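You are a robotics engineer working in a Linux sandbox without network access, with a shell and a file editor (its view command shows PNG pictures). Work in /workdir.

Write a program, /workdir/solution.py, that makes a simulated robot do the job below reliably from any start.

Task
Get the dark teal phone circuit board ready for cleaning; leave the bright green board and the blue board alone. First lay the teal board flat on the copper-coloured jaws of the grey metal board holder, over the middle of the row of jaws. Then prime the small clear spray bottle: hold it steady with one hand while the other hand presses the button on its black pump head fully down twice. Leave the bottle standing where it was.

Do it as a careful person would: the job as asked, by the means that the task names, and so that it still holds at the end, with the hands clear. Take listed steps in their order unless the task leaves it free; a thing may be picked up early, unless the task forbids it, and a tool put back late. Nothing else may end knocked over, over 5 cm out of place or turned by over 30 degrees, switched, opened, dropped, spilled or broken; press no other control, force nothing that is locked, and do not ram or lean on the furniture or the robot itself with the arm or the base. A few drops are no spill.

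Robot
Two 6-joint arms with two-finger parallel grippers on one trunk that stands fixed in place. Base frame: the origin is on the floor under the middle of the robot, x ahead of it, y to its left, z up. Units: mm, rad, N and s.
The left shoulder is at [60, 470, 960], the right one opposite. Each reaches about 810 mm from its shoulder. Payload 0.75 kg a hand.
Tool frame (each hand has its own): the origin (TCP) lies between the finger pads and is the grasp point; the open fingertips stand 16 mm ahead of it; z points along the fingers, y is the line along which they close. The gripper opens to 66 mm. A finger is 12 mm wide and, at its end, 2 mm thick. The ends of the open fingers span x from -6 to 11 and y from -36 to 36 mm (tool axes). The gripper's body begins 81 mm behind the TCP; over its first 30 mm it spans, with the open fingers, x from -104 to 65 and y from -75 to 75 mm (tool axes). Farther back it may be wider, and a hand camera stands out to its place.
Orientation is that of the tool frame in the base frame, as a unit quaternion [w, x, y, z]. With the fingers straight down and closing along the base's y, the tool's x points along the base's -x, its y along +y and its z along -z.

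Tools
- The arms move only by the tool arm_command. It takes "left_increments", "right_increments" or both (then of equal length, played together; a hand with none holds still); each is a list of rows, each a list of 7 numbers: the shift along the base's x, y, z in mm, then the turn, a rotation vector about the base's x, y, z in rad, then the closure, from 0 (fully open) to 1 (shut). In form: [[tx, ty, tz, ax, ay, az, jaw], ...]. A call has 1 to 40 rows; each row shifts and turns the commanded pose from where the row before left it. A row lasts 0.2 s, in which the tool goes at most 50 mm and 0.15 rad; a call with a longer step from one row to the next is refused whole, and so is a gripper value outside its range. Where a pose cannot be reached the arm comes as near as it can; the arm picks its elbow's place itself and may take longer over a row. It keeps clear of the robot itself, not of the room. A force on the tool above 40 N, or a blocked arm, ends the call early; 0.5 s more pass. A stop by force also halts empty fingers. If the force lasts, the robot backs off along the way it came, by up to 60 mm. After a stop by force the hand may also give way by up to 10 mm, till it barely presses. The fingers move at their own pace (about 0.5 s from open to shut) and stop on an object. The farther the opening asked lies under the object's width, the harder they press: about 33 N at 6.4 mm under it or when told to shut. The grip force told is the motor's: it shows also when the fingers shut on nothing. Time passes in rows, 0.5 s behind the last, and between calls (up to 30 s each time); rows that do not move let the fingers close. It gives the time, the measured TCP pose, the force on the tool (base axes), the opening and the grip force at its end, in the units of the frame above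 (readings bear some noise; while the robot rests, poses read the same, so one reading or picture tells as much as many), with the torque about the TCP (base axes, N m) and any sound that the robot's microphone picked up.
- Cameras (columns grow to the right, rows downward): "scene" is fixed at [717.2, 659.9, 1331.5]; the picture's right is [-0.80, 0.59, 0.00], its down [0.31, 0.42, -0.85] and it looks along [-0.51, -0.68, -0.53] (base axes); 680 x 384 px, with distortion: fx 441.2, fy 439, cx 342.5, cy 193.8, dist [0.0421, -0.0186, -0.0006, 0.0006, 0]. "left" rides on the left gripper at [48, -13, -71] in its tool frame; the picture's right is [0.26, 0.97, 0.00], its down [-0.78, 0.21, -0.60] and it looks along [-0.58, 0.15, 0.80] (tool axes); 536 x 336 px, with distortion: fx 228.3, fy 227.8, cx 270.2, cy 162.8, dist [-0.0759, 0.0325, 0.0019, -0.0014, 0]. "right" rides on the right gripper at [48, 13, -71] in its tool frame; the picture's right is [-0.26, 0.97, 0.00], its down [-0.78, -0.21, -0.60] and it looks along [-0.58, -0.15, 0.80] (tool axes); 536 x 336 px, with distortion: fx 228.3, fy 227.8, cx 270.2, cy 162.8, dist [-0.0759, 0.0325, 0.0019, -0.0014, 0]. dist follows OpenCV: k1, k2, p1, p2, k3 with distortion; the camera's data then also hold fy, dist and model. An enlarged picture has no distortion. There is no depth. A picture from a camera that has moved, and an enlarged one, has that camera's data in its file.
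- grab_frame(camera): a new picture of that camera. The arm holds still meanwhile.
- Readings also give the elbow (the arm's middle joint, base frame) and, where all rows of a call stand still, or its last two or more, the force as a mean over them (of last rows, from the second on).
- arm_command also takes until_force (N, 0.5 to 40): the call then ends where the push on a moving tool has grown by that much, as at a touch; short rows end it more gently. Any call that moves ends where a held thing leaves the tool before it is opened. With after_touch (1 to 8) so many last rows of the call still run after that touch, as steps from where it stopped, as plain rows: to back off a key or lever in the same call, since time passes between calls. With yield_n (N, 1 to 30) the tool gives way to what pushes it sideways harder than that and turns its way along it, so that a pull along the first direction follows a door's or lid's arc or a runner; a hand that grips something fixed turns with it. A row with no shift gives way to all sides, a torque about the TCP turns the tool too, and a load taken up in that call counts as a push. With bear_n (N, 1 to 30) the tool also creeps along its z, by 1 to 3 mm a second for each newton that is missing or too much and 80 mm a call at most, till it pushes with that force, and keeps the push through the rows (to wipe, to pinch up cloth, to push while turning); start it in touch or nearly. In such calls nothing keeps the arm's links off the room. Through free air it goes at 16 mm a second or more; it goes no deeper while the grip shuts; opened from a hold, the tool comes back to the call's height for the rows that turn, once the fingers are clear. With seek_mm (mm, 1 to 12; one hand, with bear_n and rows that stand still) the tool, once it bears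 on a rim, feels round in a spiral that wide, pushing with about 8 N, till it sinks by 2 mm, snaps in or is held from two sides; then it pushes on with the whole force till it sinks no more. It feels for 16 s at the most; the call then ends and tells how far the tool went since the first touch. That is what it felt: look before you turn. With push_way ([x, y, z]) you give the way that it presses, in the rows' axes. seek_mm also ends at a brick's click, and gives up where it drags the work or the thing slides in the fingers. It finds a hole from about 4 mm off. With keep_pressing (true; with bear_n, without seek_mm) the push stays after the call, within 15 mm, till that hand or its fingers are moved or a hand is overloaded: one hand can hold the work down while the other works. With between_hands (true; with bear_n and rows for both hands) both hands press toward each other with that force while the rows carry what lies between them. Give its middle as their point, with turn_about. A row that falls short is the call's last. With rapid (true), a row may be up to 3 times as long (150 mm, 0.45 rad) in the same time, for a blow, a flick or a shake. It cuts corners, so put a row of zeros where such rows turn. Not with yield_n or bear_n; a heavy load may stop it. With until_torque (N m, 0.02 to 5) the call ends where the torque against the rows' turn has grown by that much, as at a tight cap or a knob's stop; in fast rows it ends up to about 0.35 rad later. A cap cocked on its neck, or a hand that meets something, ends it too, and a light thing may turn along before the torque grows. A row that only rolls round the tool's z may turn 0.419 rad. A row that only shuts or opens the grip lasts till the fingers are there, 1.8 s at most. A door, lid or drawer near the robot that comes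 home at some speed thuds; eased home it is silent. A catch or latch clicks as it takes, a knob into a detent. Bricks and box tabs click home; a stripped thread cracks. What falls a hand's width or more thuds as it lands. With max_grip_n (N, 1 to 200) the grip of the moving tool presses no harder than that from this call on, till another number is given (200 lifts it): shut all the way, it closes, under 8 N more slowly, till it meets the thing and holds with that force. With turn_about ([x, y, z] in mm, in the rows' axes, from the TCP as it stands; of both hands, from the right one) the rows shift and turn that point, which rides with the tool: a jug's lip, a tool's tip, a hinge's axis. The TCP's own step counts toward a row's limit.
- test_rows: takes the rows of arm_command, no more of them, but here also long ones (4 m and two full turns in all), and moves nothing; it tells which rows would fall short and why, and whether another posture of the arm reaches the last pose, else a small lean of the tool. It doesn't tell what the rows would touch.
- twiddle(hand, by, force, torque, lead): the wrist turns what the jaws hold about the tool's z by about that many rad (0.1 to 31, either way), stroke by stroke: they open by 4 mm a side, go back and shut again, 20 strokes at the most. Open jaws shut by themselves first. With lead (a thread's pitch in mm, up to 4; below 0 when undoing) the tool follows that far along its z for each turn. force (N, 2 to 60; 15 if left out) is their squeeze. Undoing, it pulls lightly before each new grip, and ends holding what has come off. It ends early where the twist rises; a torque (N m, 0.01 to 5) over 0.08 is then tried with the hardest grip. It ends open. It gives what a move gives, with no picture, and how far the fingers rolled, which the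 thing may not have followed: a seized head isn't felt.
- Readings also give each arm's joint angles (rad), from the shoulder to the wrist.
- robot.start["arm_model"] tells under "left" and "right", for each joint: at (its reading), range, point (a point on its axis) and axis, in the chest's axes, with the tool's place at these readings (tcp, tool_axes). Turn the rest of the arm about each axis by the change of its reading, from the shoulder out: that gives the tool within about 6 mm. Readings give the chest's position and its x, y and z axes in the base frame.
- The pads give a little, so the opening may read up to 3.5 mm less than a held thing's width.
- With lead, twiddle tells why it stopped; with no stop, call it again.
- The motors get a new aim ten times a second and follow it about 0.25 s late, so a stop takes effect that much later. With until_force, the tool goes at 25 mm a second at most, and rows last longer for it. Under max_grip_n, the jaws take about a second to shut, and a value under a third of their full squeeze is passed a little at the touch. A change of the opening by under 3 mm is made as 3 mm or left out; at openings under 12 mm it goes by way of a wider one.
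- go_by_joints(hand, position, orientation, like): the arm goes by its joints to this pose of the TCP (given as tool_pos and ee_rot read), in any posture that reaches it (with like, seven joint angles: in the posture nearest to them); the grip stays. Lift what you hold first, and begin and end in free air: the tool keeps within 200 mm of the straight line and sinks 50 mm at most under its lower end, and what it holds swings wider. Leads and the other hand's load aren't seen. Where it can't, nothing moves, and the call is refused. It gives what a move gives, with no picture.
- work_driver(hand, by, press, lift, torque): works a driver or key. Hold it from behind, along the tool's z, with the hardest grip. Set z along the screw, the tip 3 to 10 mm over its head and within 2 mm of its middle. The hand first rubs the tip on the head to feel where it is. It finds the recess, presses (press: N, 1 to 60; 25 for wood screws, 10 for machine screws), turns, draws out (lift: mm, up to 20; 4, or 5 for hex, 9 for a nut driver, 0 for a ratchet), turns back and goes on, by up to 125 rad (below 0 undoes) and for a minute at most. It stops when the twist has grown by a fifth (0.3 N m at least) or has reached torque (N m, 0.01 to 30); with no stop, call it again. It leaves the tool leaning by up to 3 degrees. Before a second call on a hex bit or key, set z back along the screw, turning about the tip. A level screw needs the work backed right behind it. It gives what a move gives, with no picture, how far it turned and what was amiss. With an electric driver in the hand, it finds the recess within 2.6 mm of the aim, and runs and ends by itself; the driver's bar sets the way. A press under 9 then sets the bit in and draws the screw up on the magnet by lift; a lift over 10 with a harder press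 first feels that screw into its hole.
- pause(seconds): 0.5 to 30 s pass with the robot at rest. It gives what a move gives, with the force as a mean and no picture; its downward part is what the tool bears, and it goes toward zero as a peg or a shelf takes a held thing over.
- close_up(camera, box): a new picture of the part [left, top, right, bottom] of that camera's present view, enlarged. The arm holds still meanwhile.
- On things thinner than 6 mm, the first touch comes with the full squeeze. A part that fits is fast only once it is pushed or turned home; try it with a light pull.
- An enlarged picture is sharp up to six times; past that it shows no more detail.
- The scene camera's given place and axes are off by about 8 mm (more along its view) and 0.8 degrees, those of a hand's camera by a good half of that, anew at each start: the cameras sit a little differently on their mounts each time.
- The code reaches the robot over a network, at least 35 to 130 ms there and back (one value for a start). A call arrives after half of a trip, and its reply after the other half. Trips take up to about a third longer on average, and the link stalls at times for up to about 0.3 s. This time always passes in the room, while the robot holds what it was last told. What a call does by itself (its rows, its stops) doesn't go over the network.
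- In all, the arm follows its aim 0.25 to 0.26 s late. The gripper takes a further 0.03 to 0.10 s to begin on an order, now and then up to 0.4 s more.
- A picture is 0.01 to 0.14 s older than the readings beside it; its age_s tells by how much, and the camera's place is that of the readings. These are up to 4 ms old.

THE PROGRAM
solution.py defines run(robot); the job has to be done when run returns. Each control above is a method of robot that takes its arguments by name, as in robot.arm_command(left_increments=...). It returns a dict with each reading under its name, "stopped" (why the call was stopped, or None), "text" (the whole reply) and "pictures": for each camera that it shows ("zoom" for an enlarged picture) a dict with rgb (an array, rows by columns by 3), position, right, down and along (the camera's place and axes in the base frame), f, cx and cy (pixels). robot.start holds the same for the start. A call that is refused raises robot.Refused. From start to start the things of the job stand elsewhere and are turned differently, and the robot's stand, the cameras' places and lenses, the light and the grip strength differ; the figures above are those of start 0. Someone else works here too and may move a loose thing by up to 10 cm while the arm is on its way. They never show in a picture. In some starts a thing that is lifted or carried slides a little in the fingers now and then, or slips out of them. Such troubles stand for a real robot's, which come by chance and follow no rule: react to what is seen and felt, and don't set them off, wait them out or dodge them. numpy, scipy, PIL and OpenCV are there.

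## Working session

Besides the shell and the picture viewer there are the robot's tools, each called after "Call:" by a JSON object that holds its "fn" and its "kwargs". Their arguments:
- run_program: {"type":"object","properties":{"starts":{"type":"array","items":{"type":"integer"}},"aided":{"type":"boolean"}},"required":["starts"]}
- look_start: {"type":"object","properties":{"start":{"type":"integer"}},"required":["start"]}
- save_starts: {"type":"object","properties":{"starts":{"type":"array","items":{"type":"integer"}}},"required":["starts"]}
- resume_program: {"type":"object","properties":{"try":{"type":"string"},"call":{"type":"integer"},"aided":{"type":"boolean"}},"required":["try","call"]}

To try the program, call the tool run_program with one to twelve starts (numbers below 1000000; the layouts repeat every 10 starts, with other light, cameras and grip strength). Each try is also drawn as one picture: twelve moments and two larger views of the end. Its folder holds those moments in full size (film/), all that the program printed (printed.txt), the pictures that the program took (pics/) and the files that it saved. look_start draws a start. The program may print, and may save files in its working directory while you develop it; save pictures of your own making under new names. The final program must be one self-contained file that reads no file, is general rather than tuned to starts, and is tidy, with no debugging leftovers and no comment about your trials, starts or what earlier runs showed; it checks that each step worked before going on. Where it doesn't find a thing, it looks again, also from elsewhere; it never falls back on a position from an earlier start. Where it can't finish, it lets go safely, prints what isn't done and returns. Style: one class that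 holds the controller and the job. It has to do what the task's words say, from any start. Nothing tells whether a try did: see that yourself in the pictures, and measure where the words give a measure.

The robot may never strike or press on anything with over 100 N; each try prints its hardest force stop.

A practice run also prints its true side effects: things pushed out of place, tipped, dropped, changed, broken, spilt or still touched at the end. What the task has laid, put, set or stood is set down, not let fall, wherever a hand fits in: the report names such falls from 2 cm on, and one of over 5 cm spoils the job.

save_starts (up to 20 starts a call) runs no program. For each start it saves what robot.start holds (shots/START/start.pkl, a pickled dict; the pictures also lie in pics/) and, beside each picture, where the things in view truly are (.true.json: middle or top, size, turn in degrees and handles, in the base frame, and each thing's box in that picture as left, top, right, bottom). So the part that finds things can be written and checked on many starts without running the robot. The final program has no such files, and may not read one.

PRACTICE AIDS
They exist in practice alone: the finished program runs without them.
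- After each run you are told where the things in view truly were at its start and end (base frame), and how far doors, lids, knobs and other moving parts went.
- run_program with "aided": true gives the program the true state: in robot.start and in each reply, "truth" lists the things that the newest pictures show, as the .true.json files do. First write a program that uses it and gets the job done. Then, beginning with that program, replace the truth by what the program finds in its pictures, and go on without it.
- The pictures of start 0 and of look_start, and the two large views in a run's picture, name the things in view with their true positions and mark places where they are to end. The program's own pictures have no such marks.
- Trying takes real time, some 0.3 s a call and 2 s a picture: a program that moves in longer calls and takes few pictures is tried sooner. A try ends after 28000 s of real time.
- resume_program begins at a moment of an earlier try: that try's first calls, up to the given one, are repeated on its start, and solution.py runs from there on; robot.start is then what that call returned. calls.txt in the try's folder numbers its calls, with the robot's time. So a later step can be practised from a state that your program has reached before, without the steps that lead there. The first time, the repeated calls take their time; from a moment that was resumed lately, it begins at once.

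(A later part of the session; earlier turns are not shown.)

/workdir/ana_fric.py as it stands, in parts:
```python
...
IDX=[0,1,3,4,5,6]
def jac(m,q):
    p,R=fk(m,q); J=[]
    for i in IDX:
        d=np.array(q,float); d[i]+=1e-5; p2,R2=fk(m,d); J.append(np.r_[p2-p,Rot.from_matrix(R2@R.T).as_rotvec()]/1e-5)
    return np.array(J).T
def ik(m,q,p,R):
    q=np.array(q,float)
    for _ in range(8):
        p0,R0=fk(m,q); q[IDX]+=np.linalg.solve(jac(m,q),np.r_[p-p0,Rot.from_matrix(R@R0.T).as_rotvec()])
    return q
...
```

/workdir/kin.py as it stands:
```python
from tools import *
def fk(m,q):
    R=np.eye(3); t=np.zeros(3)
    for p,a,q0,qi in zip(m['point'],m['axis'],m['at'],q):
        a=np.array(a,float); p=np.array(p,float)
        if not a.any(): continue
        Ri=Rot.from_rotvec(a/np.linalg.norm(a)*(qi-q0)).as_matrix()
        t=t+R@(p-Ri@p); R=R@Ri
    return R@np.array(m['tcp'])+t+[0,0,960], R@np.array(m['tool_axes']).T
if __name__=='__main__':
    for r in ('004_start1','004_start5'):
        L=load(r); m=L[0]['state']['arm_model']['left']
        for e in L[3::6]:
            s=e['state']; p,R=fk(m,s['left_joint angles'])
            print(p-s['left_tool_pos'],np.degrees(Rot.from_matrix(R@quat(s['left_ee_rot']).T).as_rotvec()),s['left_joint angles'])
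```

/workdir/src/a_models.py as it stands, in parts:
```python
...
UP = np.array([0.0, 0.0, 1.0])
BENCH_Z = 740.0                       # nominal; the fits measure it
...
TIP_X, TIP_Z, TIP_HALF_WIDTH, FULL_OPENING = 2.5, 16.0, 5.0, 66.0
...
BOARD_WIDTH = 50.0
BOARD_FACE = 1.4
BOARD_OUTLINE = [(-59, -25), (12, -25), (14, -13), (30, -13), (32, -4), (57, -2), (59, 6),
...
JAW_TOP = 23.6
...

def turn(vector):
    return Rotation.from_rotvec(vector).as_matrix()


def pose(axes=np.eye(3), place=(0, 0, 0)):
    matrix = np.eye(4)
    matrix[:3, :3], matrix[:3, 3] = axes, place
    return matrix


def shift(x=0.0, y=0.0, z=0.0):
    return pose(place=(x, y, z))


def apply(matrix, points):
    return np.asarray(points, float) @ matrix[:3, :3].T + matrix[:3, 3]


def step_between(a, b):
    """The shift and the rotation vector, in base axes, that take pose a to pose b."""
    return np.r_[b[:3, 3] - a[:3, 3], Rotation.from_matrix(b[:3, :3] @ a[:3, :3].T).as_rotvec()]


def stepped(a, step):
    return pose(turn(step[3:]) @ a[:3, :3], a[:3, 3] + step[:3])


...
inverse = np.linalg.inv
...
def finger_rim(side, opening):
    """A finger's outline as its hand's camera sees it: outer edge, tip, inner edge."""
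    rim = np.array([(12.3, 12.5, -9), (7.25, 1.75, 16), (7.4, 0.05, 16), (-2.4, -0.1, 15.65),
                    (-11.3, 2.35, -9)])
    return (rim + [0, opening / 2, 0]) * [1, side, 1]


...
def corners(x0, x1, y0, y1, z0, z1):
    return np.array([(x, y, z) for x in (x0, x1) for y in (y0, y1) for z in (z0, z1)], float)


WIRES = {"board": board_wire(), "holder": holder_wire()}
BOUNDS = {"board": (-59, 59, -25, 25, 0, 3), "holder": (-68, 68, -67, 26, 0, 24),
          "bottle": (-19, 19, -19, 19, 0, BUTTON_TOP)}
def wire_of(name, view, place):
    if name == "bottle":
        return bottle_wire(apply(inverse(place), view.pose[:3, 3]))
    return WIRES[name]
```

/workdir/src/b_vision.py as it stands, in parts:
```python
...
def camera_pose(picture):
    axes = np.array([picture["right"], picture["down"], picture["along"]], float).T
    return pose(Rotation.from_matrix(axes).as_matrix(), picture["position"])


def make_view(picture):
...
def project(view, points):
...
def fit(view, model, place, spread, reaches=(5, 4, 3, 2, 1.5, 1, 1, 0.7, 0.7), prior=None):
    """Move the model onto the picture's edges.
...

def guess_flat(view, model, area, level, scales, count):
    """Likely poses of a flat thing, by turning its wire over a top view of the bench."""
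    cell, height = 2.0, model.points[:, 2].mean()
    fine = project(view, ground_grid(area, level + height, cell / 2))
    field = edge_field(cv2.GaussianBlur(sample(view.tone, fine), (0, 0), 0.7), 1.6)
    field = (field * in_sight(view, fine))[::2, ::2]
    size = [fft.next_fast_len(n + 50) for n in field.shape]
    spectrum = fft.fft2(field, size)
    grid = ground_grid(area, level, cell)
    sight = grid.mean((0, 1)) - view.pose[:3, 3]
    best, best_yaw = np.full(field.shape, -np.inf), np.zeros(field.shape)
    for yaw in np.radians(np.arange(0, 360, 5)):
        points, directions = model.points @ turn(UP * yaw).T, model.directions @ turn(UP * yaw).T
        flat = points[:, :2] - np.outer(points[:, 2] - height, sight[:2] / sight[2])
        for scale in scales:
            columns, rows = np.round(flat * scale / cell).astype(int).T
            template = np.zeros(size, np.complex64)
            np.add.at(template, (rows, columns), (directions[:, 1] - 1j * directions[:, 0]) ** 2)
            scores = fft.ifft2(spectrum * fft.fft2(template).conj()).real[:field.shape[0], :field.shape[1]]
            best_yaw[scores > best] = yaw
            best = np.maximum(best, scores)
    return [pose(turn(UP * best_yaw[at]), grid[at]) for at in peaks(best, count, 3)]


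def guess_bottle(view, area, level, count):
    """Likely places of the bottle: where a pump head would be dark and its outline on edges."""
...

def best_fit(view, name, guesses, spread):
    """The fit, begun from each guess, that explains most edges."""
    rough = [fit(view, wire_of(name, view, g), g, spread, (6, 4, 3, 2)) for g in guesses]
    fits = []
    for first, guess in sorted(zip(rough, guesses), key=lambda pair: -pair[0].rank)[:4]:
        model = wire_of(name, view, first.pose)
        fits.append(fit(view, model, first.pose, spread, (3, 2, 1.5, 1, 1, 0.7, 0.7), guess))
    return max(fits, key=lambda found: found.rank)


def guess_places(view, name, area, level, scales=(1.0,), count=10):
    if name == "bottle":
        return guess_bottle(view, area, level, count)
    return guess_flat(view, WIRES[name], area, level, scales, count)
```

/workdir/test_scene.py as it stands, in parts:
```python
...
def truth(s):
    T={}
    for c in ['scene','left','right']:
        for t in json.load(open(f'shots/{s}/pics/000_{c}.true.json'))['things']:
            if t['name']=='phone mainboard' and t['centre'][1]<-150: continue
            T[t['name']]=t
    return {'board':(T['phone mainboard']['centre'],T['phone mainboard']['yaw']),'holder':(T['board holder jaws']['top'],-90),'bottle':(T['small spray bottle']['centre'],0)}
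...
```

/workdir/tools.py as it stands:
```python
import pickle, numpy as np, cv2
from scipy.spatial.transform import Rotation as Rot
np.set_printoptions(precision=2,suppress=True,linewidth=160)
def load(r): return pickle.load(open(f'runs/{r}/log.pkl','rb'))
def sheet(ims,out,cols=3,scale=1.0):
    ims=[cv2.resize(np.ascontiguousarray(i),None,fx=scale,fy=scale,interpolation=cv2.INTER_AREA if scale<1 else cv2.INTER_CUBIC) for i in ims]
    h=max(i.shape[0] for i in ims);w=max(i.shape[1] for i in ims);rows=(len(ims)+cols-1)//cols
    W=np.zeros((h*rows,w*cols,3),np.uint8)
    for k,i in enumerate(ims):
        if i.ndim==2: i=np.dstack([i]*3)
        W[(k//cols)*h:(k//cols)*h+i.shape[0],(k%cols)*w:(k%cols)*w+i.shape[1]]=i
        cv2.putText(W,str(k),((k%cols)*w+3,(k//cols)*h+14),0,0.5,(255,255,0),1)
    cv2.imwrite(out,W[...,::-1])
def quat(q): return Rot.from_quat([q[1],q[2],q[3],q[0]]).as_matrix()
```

View /workdir/pics/a.png

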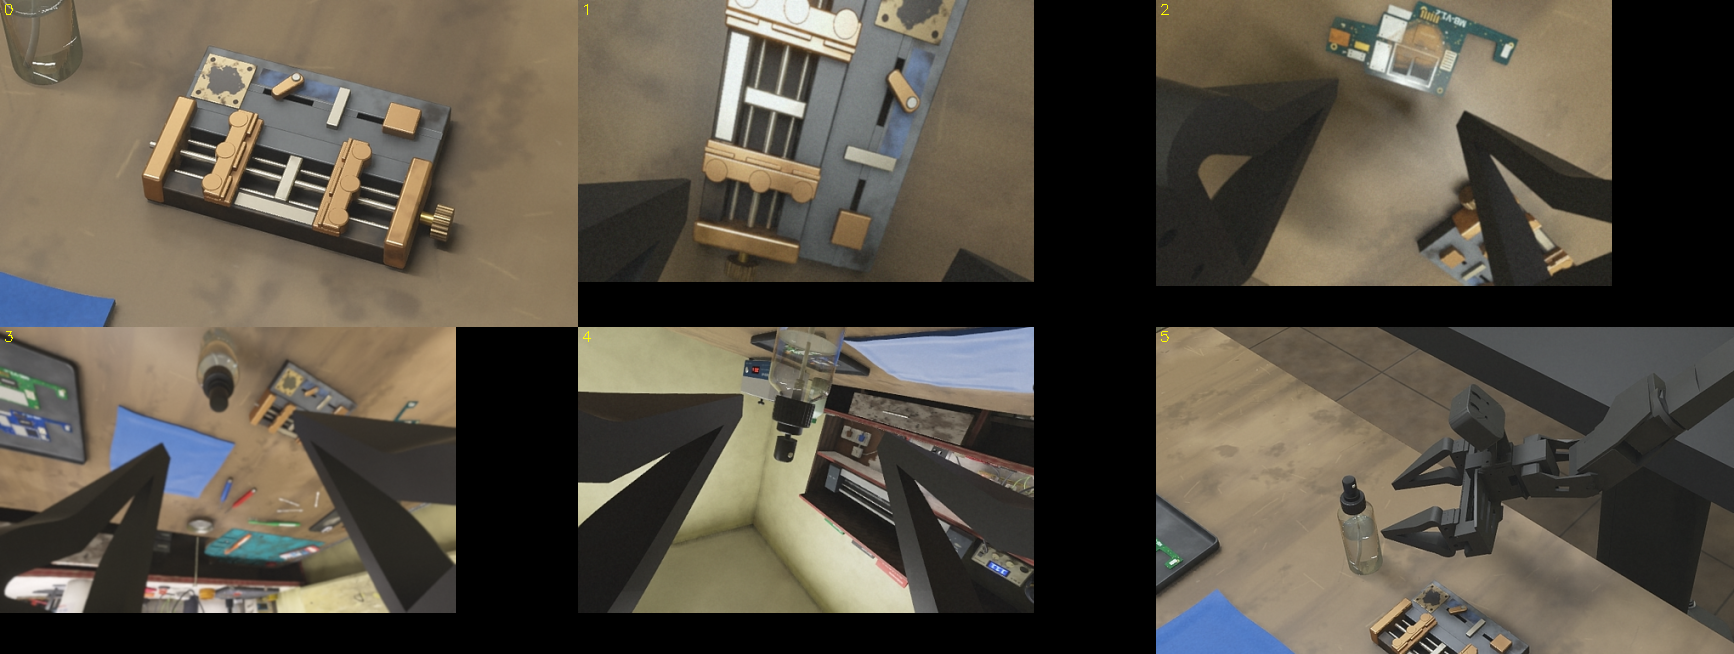

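```bash
cd /workdir && python3 ana_fric.py && python3 - <<'E'
from tools import *
np.set_printoptions(precision=6)
L=load('004_start1'); e=L[4]
print({k:v for k,v in e['pic'].items() if k!='rgb'})
print({k:v for k,v in L[3]['pic'].items() if k!='rgb'})
print({k:v for k,v in e['state'].items() if k not in('arm_model','truth')})
E
```

```text
005_start2 0 kp,off [-79.31  -0.7 ] res 0.731 e range mrad [-14.2  -2.6]
005_start2 1 kp,off [-44.12   0.42] res 1.686 e range mrad [-24.22  15.52]
005_start2 2 kp,off [-393.75    0.05] res 2.165 e range mrad [-12.74  15.82]
005_start2 3 kp,off [18.28 -0.61] res 0.371 e range mrad [22.8 45.9]
005_start2 4 kp,off [49.52  0.25] res 2.16 e range mrad [-17.49   2.26]
005_start2 5 kp,off [ 0.2 -0. ] res 0.051 e range mrad [-47.98 -24.01]
005_start3 0 kp,off [-75.85  -0.48] res 0.768 e range mrad [-9.92 -0.01]
005_start3 1 kp,off [-44.33   0.59] res 1.628 e range mrad [-17.66  21.48]
005_start3 2 kp,off [-373.7    -3.82] res 2.193 e range mrad [-24.52   2.  ]
005_start3 3 kp,off [22.92 -0.58] res 0.346 e range mrad [16.83 35.83]
005_start3 4 kp,off [55.53 -0.29] res 2.133 e range mrad [-10.01  11.43]
005_start3 5 kp,off [1.82 0.03] res 0.058 e range mrad [-35.85 -16.18]
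005_start4 0 kp,off [-80.2   -0.62] res 0.769 e range mrad [-12.36  -2.79]
005_start4 1 kp,off [-45.63   0.75] res 1.731 e range mrad [-21.56  23.67]
005_start4 2 kp,off [-396.11   -4.07] res 2.027 e range mrad [-25.92   2.67]
005_start4 3 kp,off [20.81 -0.57] res 0.363 e range mrad [17.67 36.44]
005_start4 4 kp,off [53.98 -0.13] res 2.227 e range mrad [-8.82 10.01]
005_start4 5 kp,off [-0.16 -0.02] res 0.055 e range mrad [-38.93 -18.37]
{'position': array([539. , 266.5, 886.4]), 'right': array([ 0.7051, -0.7077, -0.0426]), 'down': array([-0.5434, -0.578 ,  0.6089]), 'along': array([-0.4555, -0.4062, -0.7921]), 'f': 453.9, 'cx': 223.2, 'cy': 341.3, 'age_s': 0.024}
{'position': array([539. , 266.5, 886.4]), 'right': array([ 0.7051, -0.7077, -0.0426]), 'down': array([-0.5434, -0.578 ,  0.6089]), 'along': array([-0.4555, -0.4062, -0.7921]), 'f': 228.3, 'cx': 270.2, 'cy': 162.8, 'fy': 227.8, 'dist': array([-0.0759,  0.0325,  0.0019, -0.0014,  0.    ]), 'model': 'radial', 'age_s': 0.031}
{'stopped': None, 't': 8.1, 'left_tool_pos': [500.1, 232.9, 815.1], 'left_ee_rot': [-0.014, 0.965, 0.26, -0.017], 'left_contact_force': [-17.4, 9.2, 2.7], 'left_ft_torque': [0.12, 0.27, 0.03], 'left_grip_width': 65.9, 'left_grip_force': 0.0, 'left_joint angles': [0.492, 0.709, 0.0, 1.326, 0.003, 1.15, -2.124], 'left_elbow': [272.2, 355.9, 1149.1], 'right_tool_pos': [251.1, -328.7, 1053.2], 'right_ee_rot': [-0.003, 0.0, 1.0, -0.001], 'right_contact_force': [8.2, 8.9, 4.0], 'right_ft_torque': [0.14, -0.34, -0.02], 'right_grip_width': 65.9, 'right_grip_force': 0.1, 'right_joint angles': [0.634, -0.396, 0.0, 1.99, 0.003, 1.555, 0.634], 'right_elbow': [11.0, -506.0, 1260.2], 'chest position': [0.2, 0.0, 960.1], 'chest axes': [[1.0, 0.0, 0.0], [0.0, 1.0, 0.0], [0.0, 0.0, 1.0]], 'left_mean force': [-17.25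, 8.33, 2.55], 'right_mean force': [8.39, 8.2, 4.13], "right joints allow a turn about the tool's z of": [2.269, -3.665], "left joints allow a turn about the tool's z of": [0.873, -5.061]}
```

View /workdir/pics/a.png

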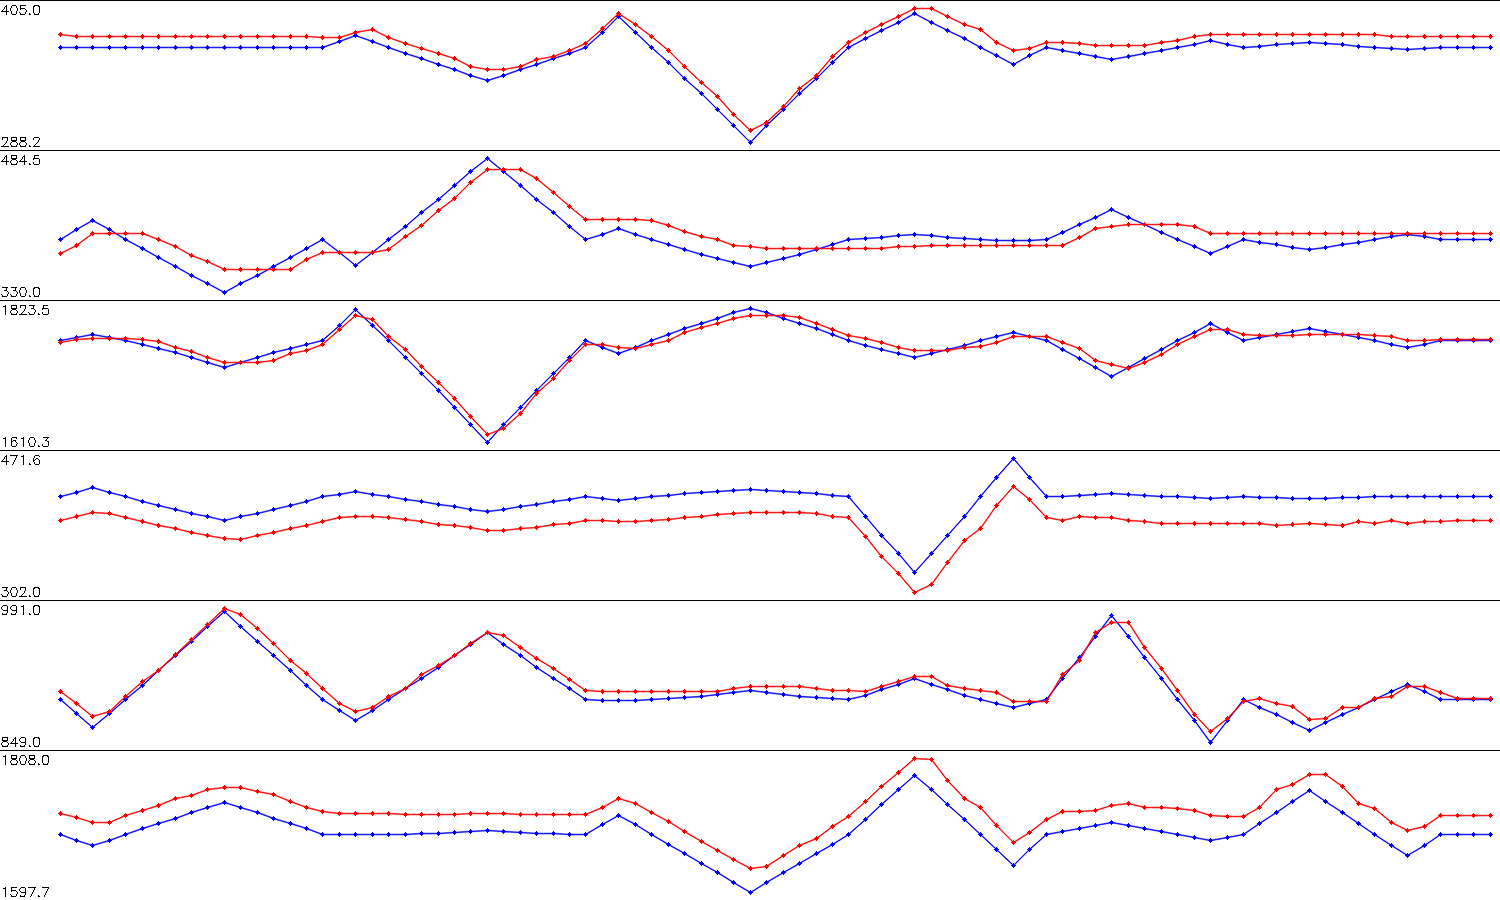

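```bash
cd /workdir && cat > ana_f2.py <<'E'
from ana_fric import *
for r in ('005_start2','005_start3','005_start4'):
    rec=[x for x in pickle.load(open(f'runs/{r}/rec.pkl','rb')) if x[0]=='left']; m=rec[0][2]['arm_model']['left']
    Q=np.array([s['left_joint angles'] for h,c,s in rec]); C=np.array([ik(m,s['left_joint angles'],*c) for h,c,s in rec]); E=(C-Q)[:,IDX]
    F=np.array([s['left_contact_force'] for h,c,s in rec]); M=np.array([s['left_ft_torque'] for h,c,s in rec]); J=np.array([jac(m,q) for q in Q])
    J[:,:3]/=1000
    for nm,Bf in (('pinvJv',lambda j:np.linalg.pinv(j[:3].T)),('full',lambda j:np.linalg.inv(j.T)[:3]),('3j',lambda j:np.c_[np.linalg.inv(j[:3,:3].T),np.zeros((3,3))])):
        B=np.array([Bf(j) for j in J])
        A=np.concatenate([B*E[:,None,:],B],2).reshape(-1,12)
        x=np.linalg.lstsq(A,-F.ravel(),rcond=None)[0]
        print(r,nm,x,'res',np.std(A@x+F.ravel()).round(2),'of',F.std().round(2))
    B=np.array([np.linalg.inv(j.T)[3:] for j in J]); A=np.concatenate([B*E[:,None,:],B],2).reshape(-1,12); x=np.linalg.lstsq(A,-M.ravel(),rcond=None)[0]
    print('  M',x,np.std(A@x+M.ravel()).round(3),M.std().round(3))
E
python3 ana_f2.py
```

```text
005_start2 pinvJv [   120.33    110.27    607.94    360.56    330.13 577912.54      4.02     -5.84      8.99    -16.21    -21.25  61821.73] res 3.16 of 7.34
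005_start2 full [ 121.54  128.25  207.93 -212.3   -27.75  -34.85   -2.7     2.92    2.84   21.92    4.79    5.  ] res 3.3 of 7.34
005_start2 3j [ 69.34 102.66 244.27  -0.     0.    -0.     0.62  -0.17  -0.14   0.     0.     0.  ] res 4.33 of 7.34
  M [36.39 -2.24  7.92 -2.26 21.86 -1.61  1.45  1.88  0.12  0.4  -0.39 -0.04] 0.144 0.201
005_start3 pinvJv [   169.53    119.8     552.4     307.78    227.92 344611.96     -0.82     -6.7      18.01    -14.41    -11.51 -25956.81] res 3.24 of 7.38
005_start3 full [  99.18  143.8   185.2  -278.7    21.34   -2.86    1.07   -0.42    2.19   16.53    3.17    0.94] res 3.28 of 7.38
005_start3 3j [ 82.85 114.81 224.7    0.     0.    -0.     0.53  -0.69   2.27   0.     0.     0.  ] res 4.37 of 7.38
  M [36.84 -0.53  2.45  2.   31.74 -2.6   1.01  2.67  0.21  0.15 -0.87 -0.05] 0.147 0.239
005_start4 pinvJv [   144.2     112.87    570.44    333.89    305.79 326040.44      4.94     -9.14     19.31    -19.1     -14.16 -15729.13] res 3.17 of 7.6
005_start4 full [ 104.82  135.13  198.65 -153.52   -6.97  -24.58    2.8     1.26    4.03   11.04    4.83   -0.81] res 2.9 of 7.6
005_start4 3j [ 79.51 107.61 242.22   0.    -0.     0.     0.63  -0.8    2.39   0.     0.     0.  ] res 4.13 of 7.6
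  M [31.61 -1.4   6.37  1.34 25.33 -2.46  1.33  2.51  0.71  0.21 -0.43 -0.05] 0.151 0.212
```

```bash
cd /workdir && cat src/a_models.py src/b_vision.py > core.py && cat > ov_grip.py <<'E'
from tools import *
from core import *
L=load('006_start5')
BOX=[(-104,-40,-22,22,-135,-81),(-40,40,-75,75,-111,-81),(35,65,-35,35,-111,-65),(-45,45,-45,45,-230,-111)]
ims=[]
for k in (13,14,15):
    e=L[k]; v=make_view(e['pic']); s=e['state']; T=pose(quat(s['left_ee_rot']),s['left_tool_pos'])
    im=(255*(v.rgb/255.)**0.55).astype(np.uint8).copy()
    im=cv2.resize(im,None,fx=1.4,fy=1.4,interpolation=cv2.INTER_CUBIC)
    for b,c in zip(BOX,[(255,0,0),(0,255,0),(0,128,255),(255,255,0)]):
        C=corners(*b); P=project(v,apply(T,C))*1.4
        for i in range(8):
            for j in (1,2,4):
                if not i&j: cv2.line(im,tuple(P[i].astype(int)),tuple(P[i|j].astype(int)),c,1)
    for sd in (-1,1):
        cv2.polylines(im,[(project(v,apply(T,finger_rim(sd,66)))*1.4).astype(np.int32)],False,(255,0,255),1)
    ims.append(im)
ims.append(cv2.resize((255*(L[14]['pic']['rgb']/255.)**0.55).astype(np.uint8),None,fx=1.4,fy=1.4,interpolation=cv2.INTER_CUBIC))
sheet(ims,'pics/a.png',cols=2)
E
python3 ov_grip.py
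```

```text
(no output)
```

View /workdir/pics/a.png

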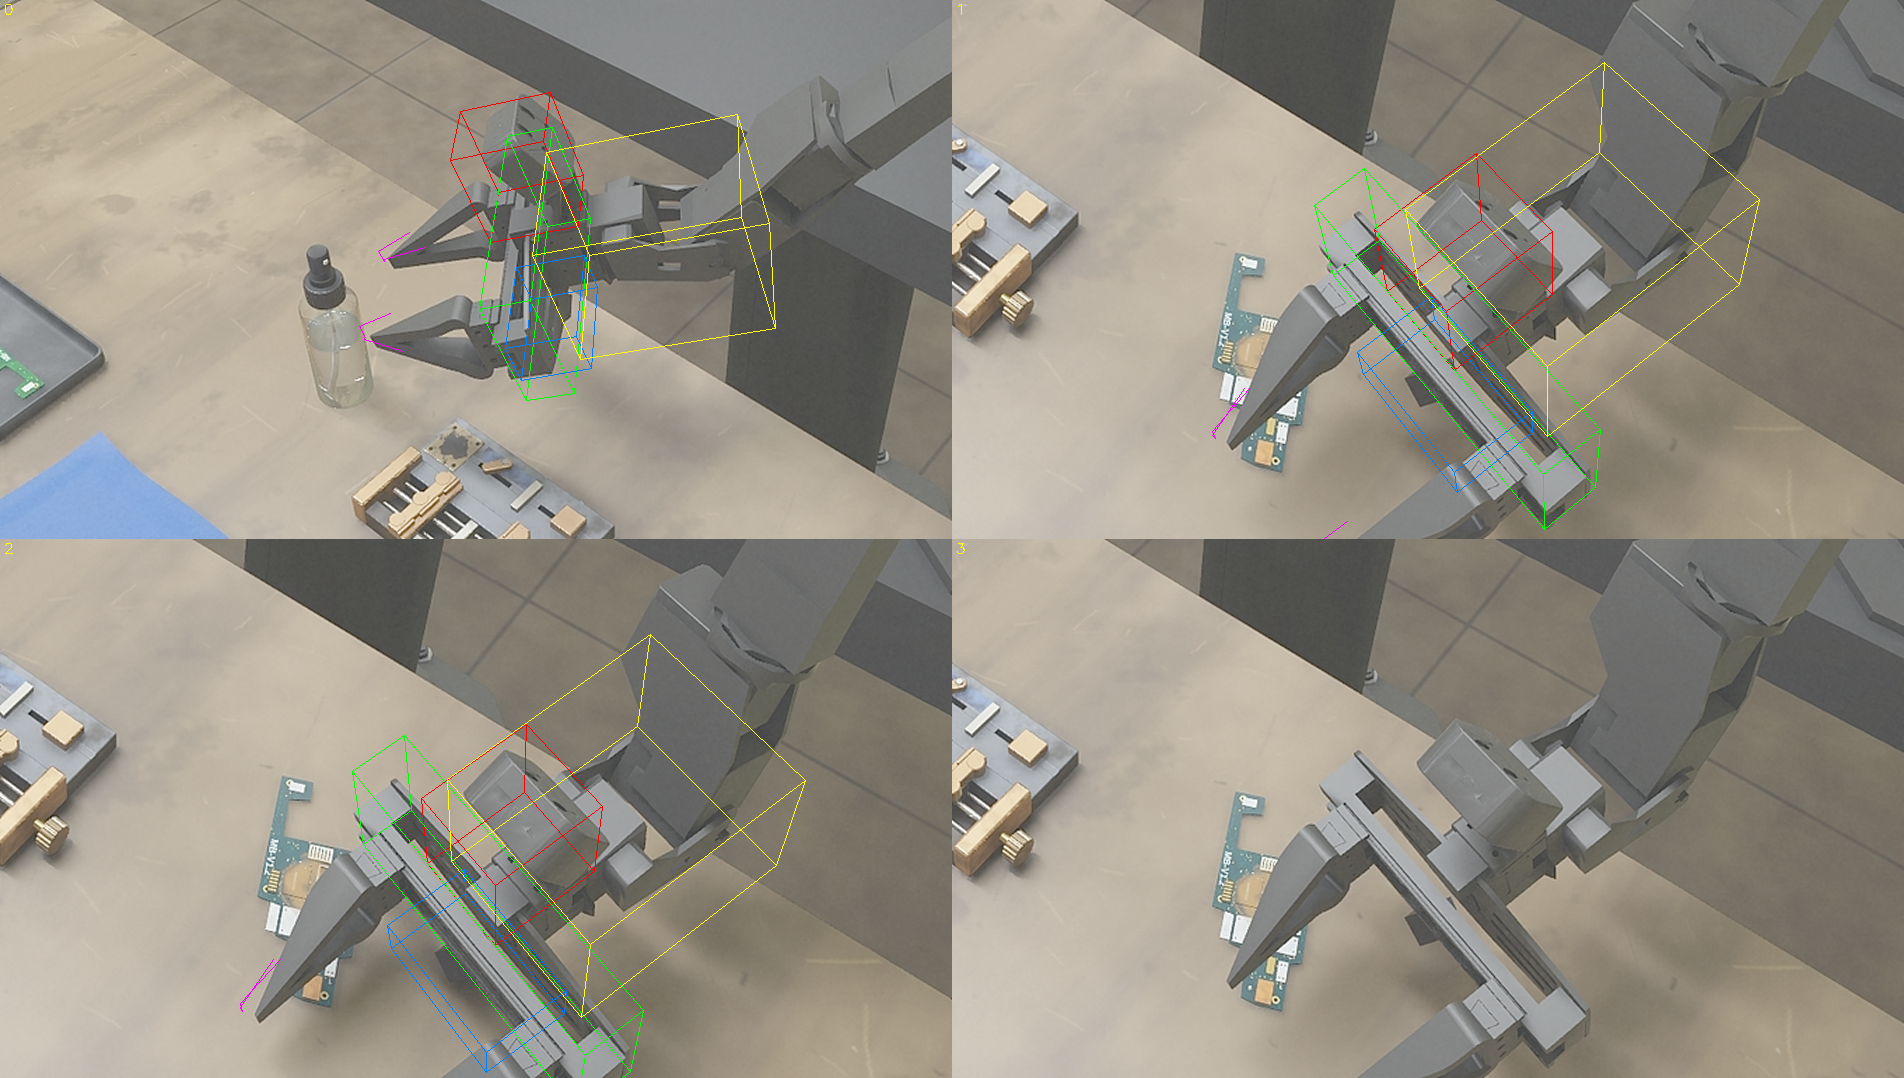

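```bash
cd /workdir && python3 - <<'E'
import re
p='src/a_models.py'; s=open(p).read()
s=s.replace('''def turn(vector):
    return Rotation.from_rotvec(vector).as_matrix()
''','''def turn(vector):
    return cv2.Rodrigues(np.asarray(vector, float))[0]
''')
open(p,'w').write(s)
p='src/b_vision.py'; s=open(p).read()
s=s.replace("def guess_flat(view, model, area, level, scales, count):","def guess_flat(view, model, area, level, count):")
s=s.replace('''        for scale in scales:
            columns, rows = np.round(flat * scale / cell).astype(int).T
            template = np.zeros(size, np.complex64)
            np.add.at(template, (rows, columns), (directions[:, 1] - 1j * directions[:, 0]) ** 2)
            scores = fft.ifft2(spectrum * fft.fft2(template).conj()).real[:field.shape[0], :field.shape[1]]
            best_yaw[scores > best] = yaw
            best = np.maximum(best, scores)
''','''        columns, rows = np.round(flat / cell).astype(int).T
        template = np.zeros(size, np.complex64)
        np.add.at(template, (rows, columns), (directions[:, 1] - 1j * directions[:, 0]) ** 2)
        scores = fft.ifft2(spectrum * fft.fft2(template).conj()).real[:best.shape[0], :best.shape[1]]
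        best_yaw[scores > best] = yaw
        best = np.maximum(best, scores)
''')
s=s[:s.index('def best_fit')]+'''def guess_places(view, name, area, level, count):
    if name == "bottle":
        return guess_bottle(view, area, level, count)
    return guess_flat(view, WIRES[name], area, level, count)


def ranked_fits(view, name, guesses, spread):
    """Fits begun from the most promising guesses, the one that explains most edges first."""
    rough = [fit(view, wire_of(name, view, g), g, spread, (6, 4, 3, 2)) for g in guesses]
    fits = []
    for first, guess in sorted(zip(rough, guesses), key=lambda pair: -pair[0].rank)[:5]:
        model = wire_of(name, view, first.pose)
        fits.append(fit(view, model, first.pose, spread, (3, 2, 1.5, 1, 1, 0.7, 0.7), guess))
    return sorted(fits, key=lambda found: -found.rank)


def box_around(view, points, margin):
    """The part of the view that shows the points, or None if they lie outside it."""
    pixels = project(view, points)
    low = np.maximum(pixels.min(0) - margin, 0)
    high = np.minimum(pixels.max(0) + margin, np.array(view.clear.shape[::-1]) - 1)
    return [int(n) for n in (*low, *high)] if (high - low).min() > 20 else None


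'''
open(p,'w').write(s)
E
cat > src/c_arm.py <<'E'
# ---------------------------------------------------------------- arms

JOINTS = [0, 1, 3, 4, 5, 6]                    # the readings also list a joint that never moves
SLACK = np.array([4, 16, 9, 7, 7, 7]) / 1000   # how far friction makes each joint trail its aim
LEVER = np.array([1, 1, 1, 200, 200, 200])     # weighs a turn against a shift
STAND_EDGE, STAND_TOP = 195.0, 850.0           # the robot's own stand
GRIPPER_BOXES = [(-104, -40, -22, 22, -135, -81), (-28, 28, -75, 75, -111, -78),
                 (28, 65, -30, 30, -111, -72), (-45, 45, -45, 45, -230, -111),
                 (-22, 22, -60, 60, -78, -50)]
GRIPPER_HULL = np.vstack([np.mgrid[x0:x1:6j, y0:y1:7j, z0:z1:4j].reshape(3, -1).T
                          for x0, x1, y0, y1, z0, z1 in GRIPPER_BOXES])
FINGERS_DOWN = pose(np.diag([-1.0, 1.0, -1.0]))


def read_tool(readings, hand):
    return pose(Rotation.from_quat(np.roll(readings[hand + "_ee_rot"], -1)).as_matrix(),
                readings[hand + "_tool_pos"])


def make_arm(start, hand):
    model, tool = start["arm_model"][hand], read_tool(start, hand)
    chest = pose(np.transpose(start["chest axes"]), start["chest position"])
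    axes = np.array(model["axis"])[JOINTS] @ chest[:3, :3].T
    limits = np.array(model["range"])[JOINTS].T
    limits[0, 2] = max(limits[0, 2], 0.3)      # keeps the elbow from stretching out
    mount = inverse(tool) @ camera_pose(start["pictures"][hand])
    return SimpleNamespace(
        points=apply(chest, model["point"])[JOINTS], axes=axes / np.linalg.norm(axes, axis=1)[:, None],
        zero=np.array(model["at"])[JOINTS], limits=limits, home=tool, tool=tool,
        angles=np.array(model["at"])[JOINTS], wind=np.zeros(6), closure=0.0,
        opening=start[hand + "_grip_width"], given_mount=mount, mount=mount, mount_match=0.0)


def forward(arm, angles):
    """The tool's pose, and how its shift and turn change with each joint."""
    carried, axes, points = np.eye(4), [], []
    for point, axis, change in zip(arm.points, arm.axes, angles - arm.zero):
        axes.append(carried[:3, :3] @ axis)
        points.append(apply(carried, point))
        spin = turn(axis * change)
        carried = carried @ pose(spin, point - spin @ point)
    tool = carried @ arm.home
    return tool, np.hstack([np.cross(axes, tool[:3, 3] - points), axes]).T


def room(arm, angles):
    """How far the joint that is nearest to its end is from it."""
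    return min((angles - arm.limits[0]).min(), (arm.limits[1] - angles).min())


def solve(arm, goal, angles):
    """Joint angles near the given ones that put the tool at the goal, or None."""
    for _ in range(25):
        tool, jacobian = forward(arm, angles)
        miss, jacobian = step_between(tool, goal) * LEVER, jacobian * LEVER[:, None]
        if np.linalg.norm(miss) < 0.05:
            return angles if room(arm, angles) > 0 else None
        step = np.linalg.solve(jacobian.T @ jacobian + 4 * np.eye(6), jacobian.T @ miss)
        angles = angles + step * min(1, 0.7 / abs(step).max())
    return None


def heading(arm, place):
    """The direction in which a place lies from the arm's shoulder."""
    return np.arctan2(*(place[:2, 3] - arm.points[1, :2])[::-1])


def posture(arm, goal):
    """Joint angles for a pose, with the elbow up and the forearm not rolled over, or None."""
    bend = 1.2 if goal[2, 2] < -0.6 else -0.5
    seed = np.array([heading(arm, goal) * arm.axes[0, 2], 0.5, 1.5, 0, bend, 0])
    twist = inverse(forward(arm, seed)[0]) @ goal
    seed[5] = np.arctan2(twist[1, 0], twist[0, 0]) * np.sign(arm.axes[5] @ arm.home[:3, 2])
    angles = solve(arm, goal, seed)
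    return angles if angles is not None and abs(angles[3]) < 1.5 else None


def straight_path(arm, start, goal, angles, stride=20.0):
    """Joint angles along the straight way between two poses, easing in and out, or None."""
    step = step_between(start, goal)
    count = 2 + int(1.5 * np.linalg.norm(step * LEVER) / stride)
    path = []
    for share in np.linspace(0, 1, count + 1):
        angles = solve(arm, stepped(start, step * share ** 2 * (3 - 2 * share)), angles)
        if angles is None:
            return None
        path.append(angles)
    return np.array(path)


def clearance(tool, places):
    """The least distance from the gripper's body to the bench, the stand and the things given."""
    hull = apply(tool, GRIPPER_HULL)
    gaps = [hull[:, 2] - BENCH_Z, np.maximum(hull[:, 0] - STAND_EDGE, hull[:, 2] - STAND_TOP)]
    for name, place in places.items():
        low, high = np.reshape(BOUNDS[name], (3, 2)).T
        local = apply(inverse(place), hull)
        gaps.append(np.linalg.norm(local - np.clip(local, low, high), axis=1))
    return np.min(gaps)


def leaning(yaw, lean):
    """A tool pose with the fingertips at the origin, leaning about the line along which they close."""
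    return pose(turn(UP * yaw)) @ pose(turn([0, lean, 0])) @ FINGERS_DOWN @ shift(-TIP_X, 0, -TIP_Z)


def board_grip(yaw, lean):
    """The tool's pose on the board: at its long edges, the fingertips level with its underside."""
    return shift(BOARD_GRIP_X, 0, TIP_HALF_WIDTH * abs(np.sin(lean))) @ leaning(yaw, lean)


def backed(tool, distance):
    return tool @ shift(z=-distance)


E
sed -i 's/^BOARD_FACE = 1.4/BOARD_FACE = 1.4\nBOARD_GRIP_X = 1.0/' src/a_models.py
cat src/a_models.py src/b_vision.py src/c_arm.py > core.py
cat > test_plan.py <<'E'
import time
from test_scene import *
for s in range(10):
    d=pickle.load(open(f'shots/{s}/start.pkl','rb')); T=truth(s)
    P={n:pose(turn(UP*np.radians(y)),[c[0],c[1],740]) for n,(c,y) in T.items()}
    arm=make_arm(d,'left'); t0=time.time(); out=[]
    for yaw in (0,np.pi):
      for lean in np.radians(range(-30,31,5)):
        g=board_grip(yaw,lean); a=posture(arm,P['board']@g)
        if a is None: continue
        for end in (0,np.pi):
            lay=P['holder']@pose(turn(UP*end),[0,0,JAW_TOP])@g
            b=posture(arm,lay)
            if b is None: continue
            r=min(room(arm,a),room(arm,b)); c=min(clearance(x,{'bottle':P['bottle']}) for x in (P['board']@g,lay))
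            out.append((round(np.degrees(lean)),round(yaw),round(end),round(r,2),round(c),round(b[5]-a[5],1)))
    out=[o for o in out if o[3]>0.08 and abs(o[5])<3]; out.sort(key=lambda o:abs(o[0]))
    print(s,round(time.time()-t0,2),out[:6])
E
python3 test_plan.py
```

```text
0 0.18 [(0, 0, 3, np.float64(0.11), 66, np.float64(0.0)), (0, 3, 3, np.float64(0.09), 26, np.float64(0.0)), (5, 0, 3, np.float64(0.18), 64, np.float64(0.1)), (-5, 3, 3, np.float64(0.17), 34, np.float64(0.1)), (10, 0, 3, np.float64(0.23), 62, np.float64(0.3)), (-10, 3, 3, np.float64(0.22), 44, np.float64(0.3))]
1 0.17 [(0, 0, 3, np.float64(0.14), 66, np.float64(-0.2)), (0, 3, 3, np.float64(0.11), 26, np.float64(-0.2)), (5, 0, 3, np.float64(0.21), 64, np.float64(-0.1)), (-5, 3, 3, np.float64(0.19), 34, np.float64(-0.1)), (5, 3, 0, np.float64(0.21), 64, np.float64(2.9)), (10, 0, 3, np.float64(0.27), 62, np.float64(-0.1))]
2 0.23 [(15, 0, 3, np.float64(0.12), 59, np.float64(-0.3)), (-15, 3, 3, np.float64(0.11), 56, np.float64(-0.3)), (15, 3, 0, np.float64(0.12), 59, np.float64(2.5)), (20, 0, 3, np.float64(0.18), 55, np.float64(-0.2)), (-20, 3, 3, np.float64(0.17), 57, np.float64(-0.2)), (20, 3, 0, np.float64(0.17), 55, np.float64(2.4))]
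3 0.13 [(0, 0, 0, np.float64(0.28), 12, np.float64(-1.1)), (0, 0, 3, np.float64(0.31), 12, np.float64(2.0)), (0, 3, 3, np.float64(0.29), -13, np.float64(2.0)), (-5, 0, 0, np.float64(0.34), 3, np.float64(-1.3)), (-5, 0, 3, np.float64(0.24), 3, np.float64(1.9)), (5, 0, 0, np.float64(0.22), 14, np.float64(-1.0))]
4 0.12 [(0, 0, 0, np.float64(0.28), 4, np.float64(1.8)), (0, 3, 0, np.float64(0.3), 47, np.float64(1.8)), (0, 3, 3, np.float64(0.29), 26, np.float64(-1.3)), (-5, 0, 0, np.float64(0.34), 13, np.float64(1.9)), (5, 0, 0, np.float64(0.22), -4, np.float64(1.7)), (-5, 3, 0, np.float64(0.24), 37, np.float64(1.7))]
5 0.22 [(-15, 0, 0, np.float64(0.1), 54, np.float64(-2.3)), (15, 0, 3, np.float64(0.13), 59, np.float64(1.4)), (-15, 3, 3, np.float64(0.11), 56, np.float64(1.4)), (-20, 0, 0, np.float64(0.16), 57, np.float64(-2.6)), (20, 0, 3, np.float64(0.18), 55, np.float64(1.4)), (-20, 3, 3, np.float64(0.17), 57, np.float64(1.4))]
6 0.22 [(-15, 0, 0, np.float64(0.1), 54, np.float64(1.4)), (-15, 3, 3, np.float64(0.11), 56, np.float64(-2.5)), (15, 3, 0, np.float64(0.12), 59, np.float64(1.4)), (-20, 0, 0, np.float64(0.16), 57, np.float64(1.4)), (-20, 3, 3, np.float64(0.17), 57, np.float64(-2.8)), (20, 3, 0, np.float64(0.17), 55, np.float64(1.3))]
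7 0.07 [(0, 0, 0, np.float64(0.42), 24, np.float64(-0.8)), (0, 0, 3, np.float64(0.43), 44, np.float64(2.3)), (-5, 0, 0, np.float64(0.46), 32, np.float64(-0.9)), (-5, 0, 3, np.float64(0.39), 35, np.float64(2.3)), (5, 0, 0, np.float64(0.37), 14, np.float64(-0.8)), (5, 0, 3, np.float64(0.47), 51, np.float64(2.2))]
8 0.18 [(0, 0, 0, np.float64(0.1), 24, np.float64(-1.5)), (0, 0, 3, np.float64(0.14), 66, np.float64(1.6)), (0, 3, 3, np.float64(0.11), 26, np.float64(1.6)), (-5, 0, 0, np.float64(0.18), 32, np.float64(-1.6)), (5, 0, 3, np.float64(0.21), 64, np.float64(1.7)), (-5, 3, 3, np.float64(0.19), 34, np.float64(1.7))]
9 0.09 [(0, 0, 0, np.float64(0.11), 24, np.float64(-0.8)), (0, 0, 3, np.float64(0.14), 66, np.float64(2.4)), (-5, 0, 0, np.float64(0.19), 32, np.float64(-0.8)), (5, 0, 3, np.float64(0.21), 64, np.float64(2.3)), (-10, 0, 0, np.float64(0.25), 42, np.float64(-0.9)), (10, 0, 3, np.float64(0.27), 62, np.float64(2.2))]
```

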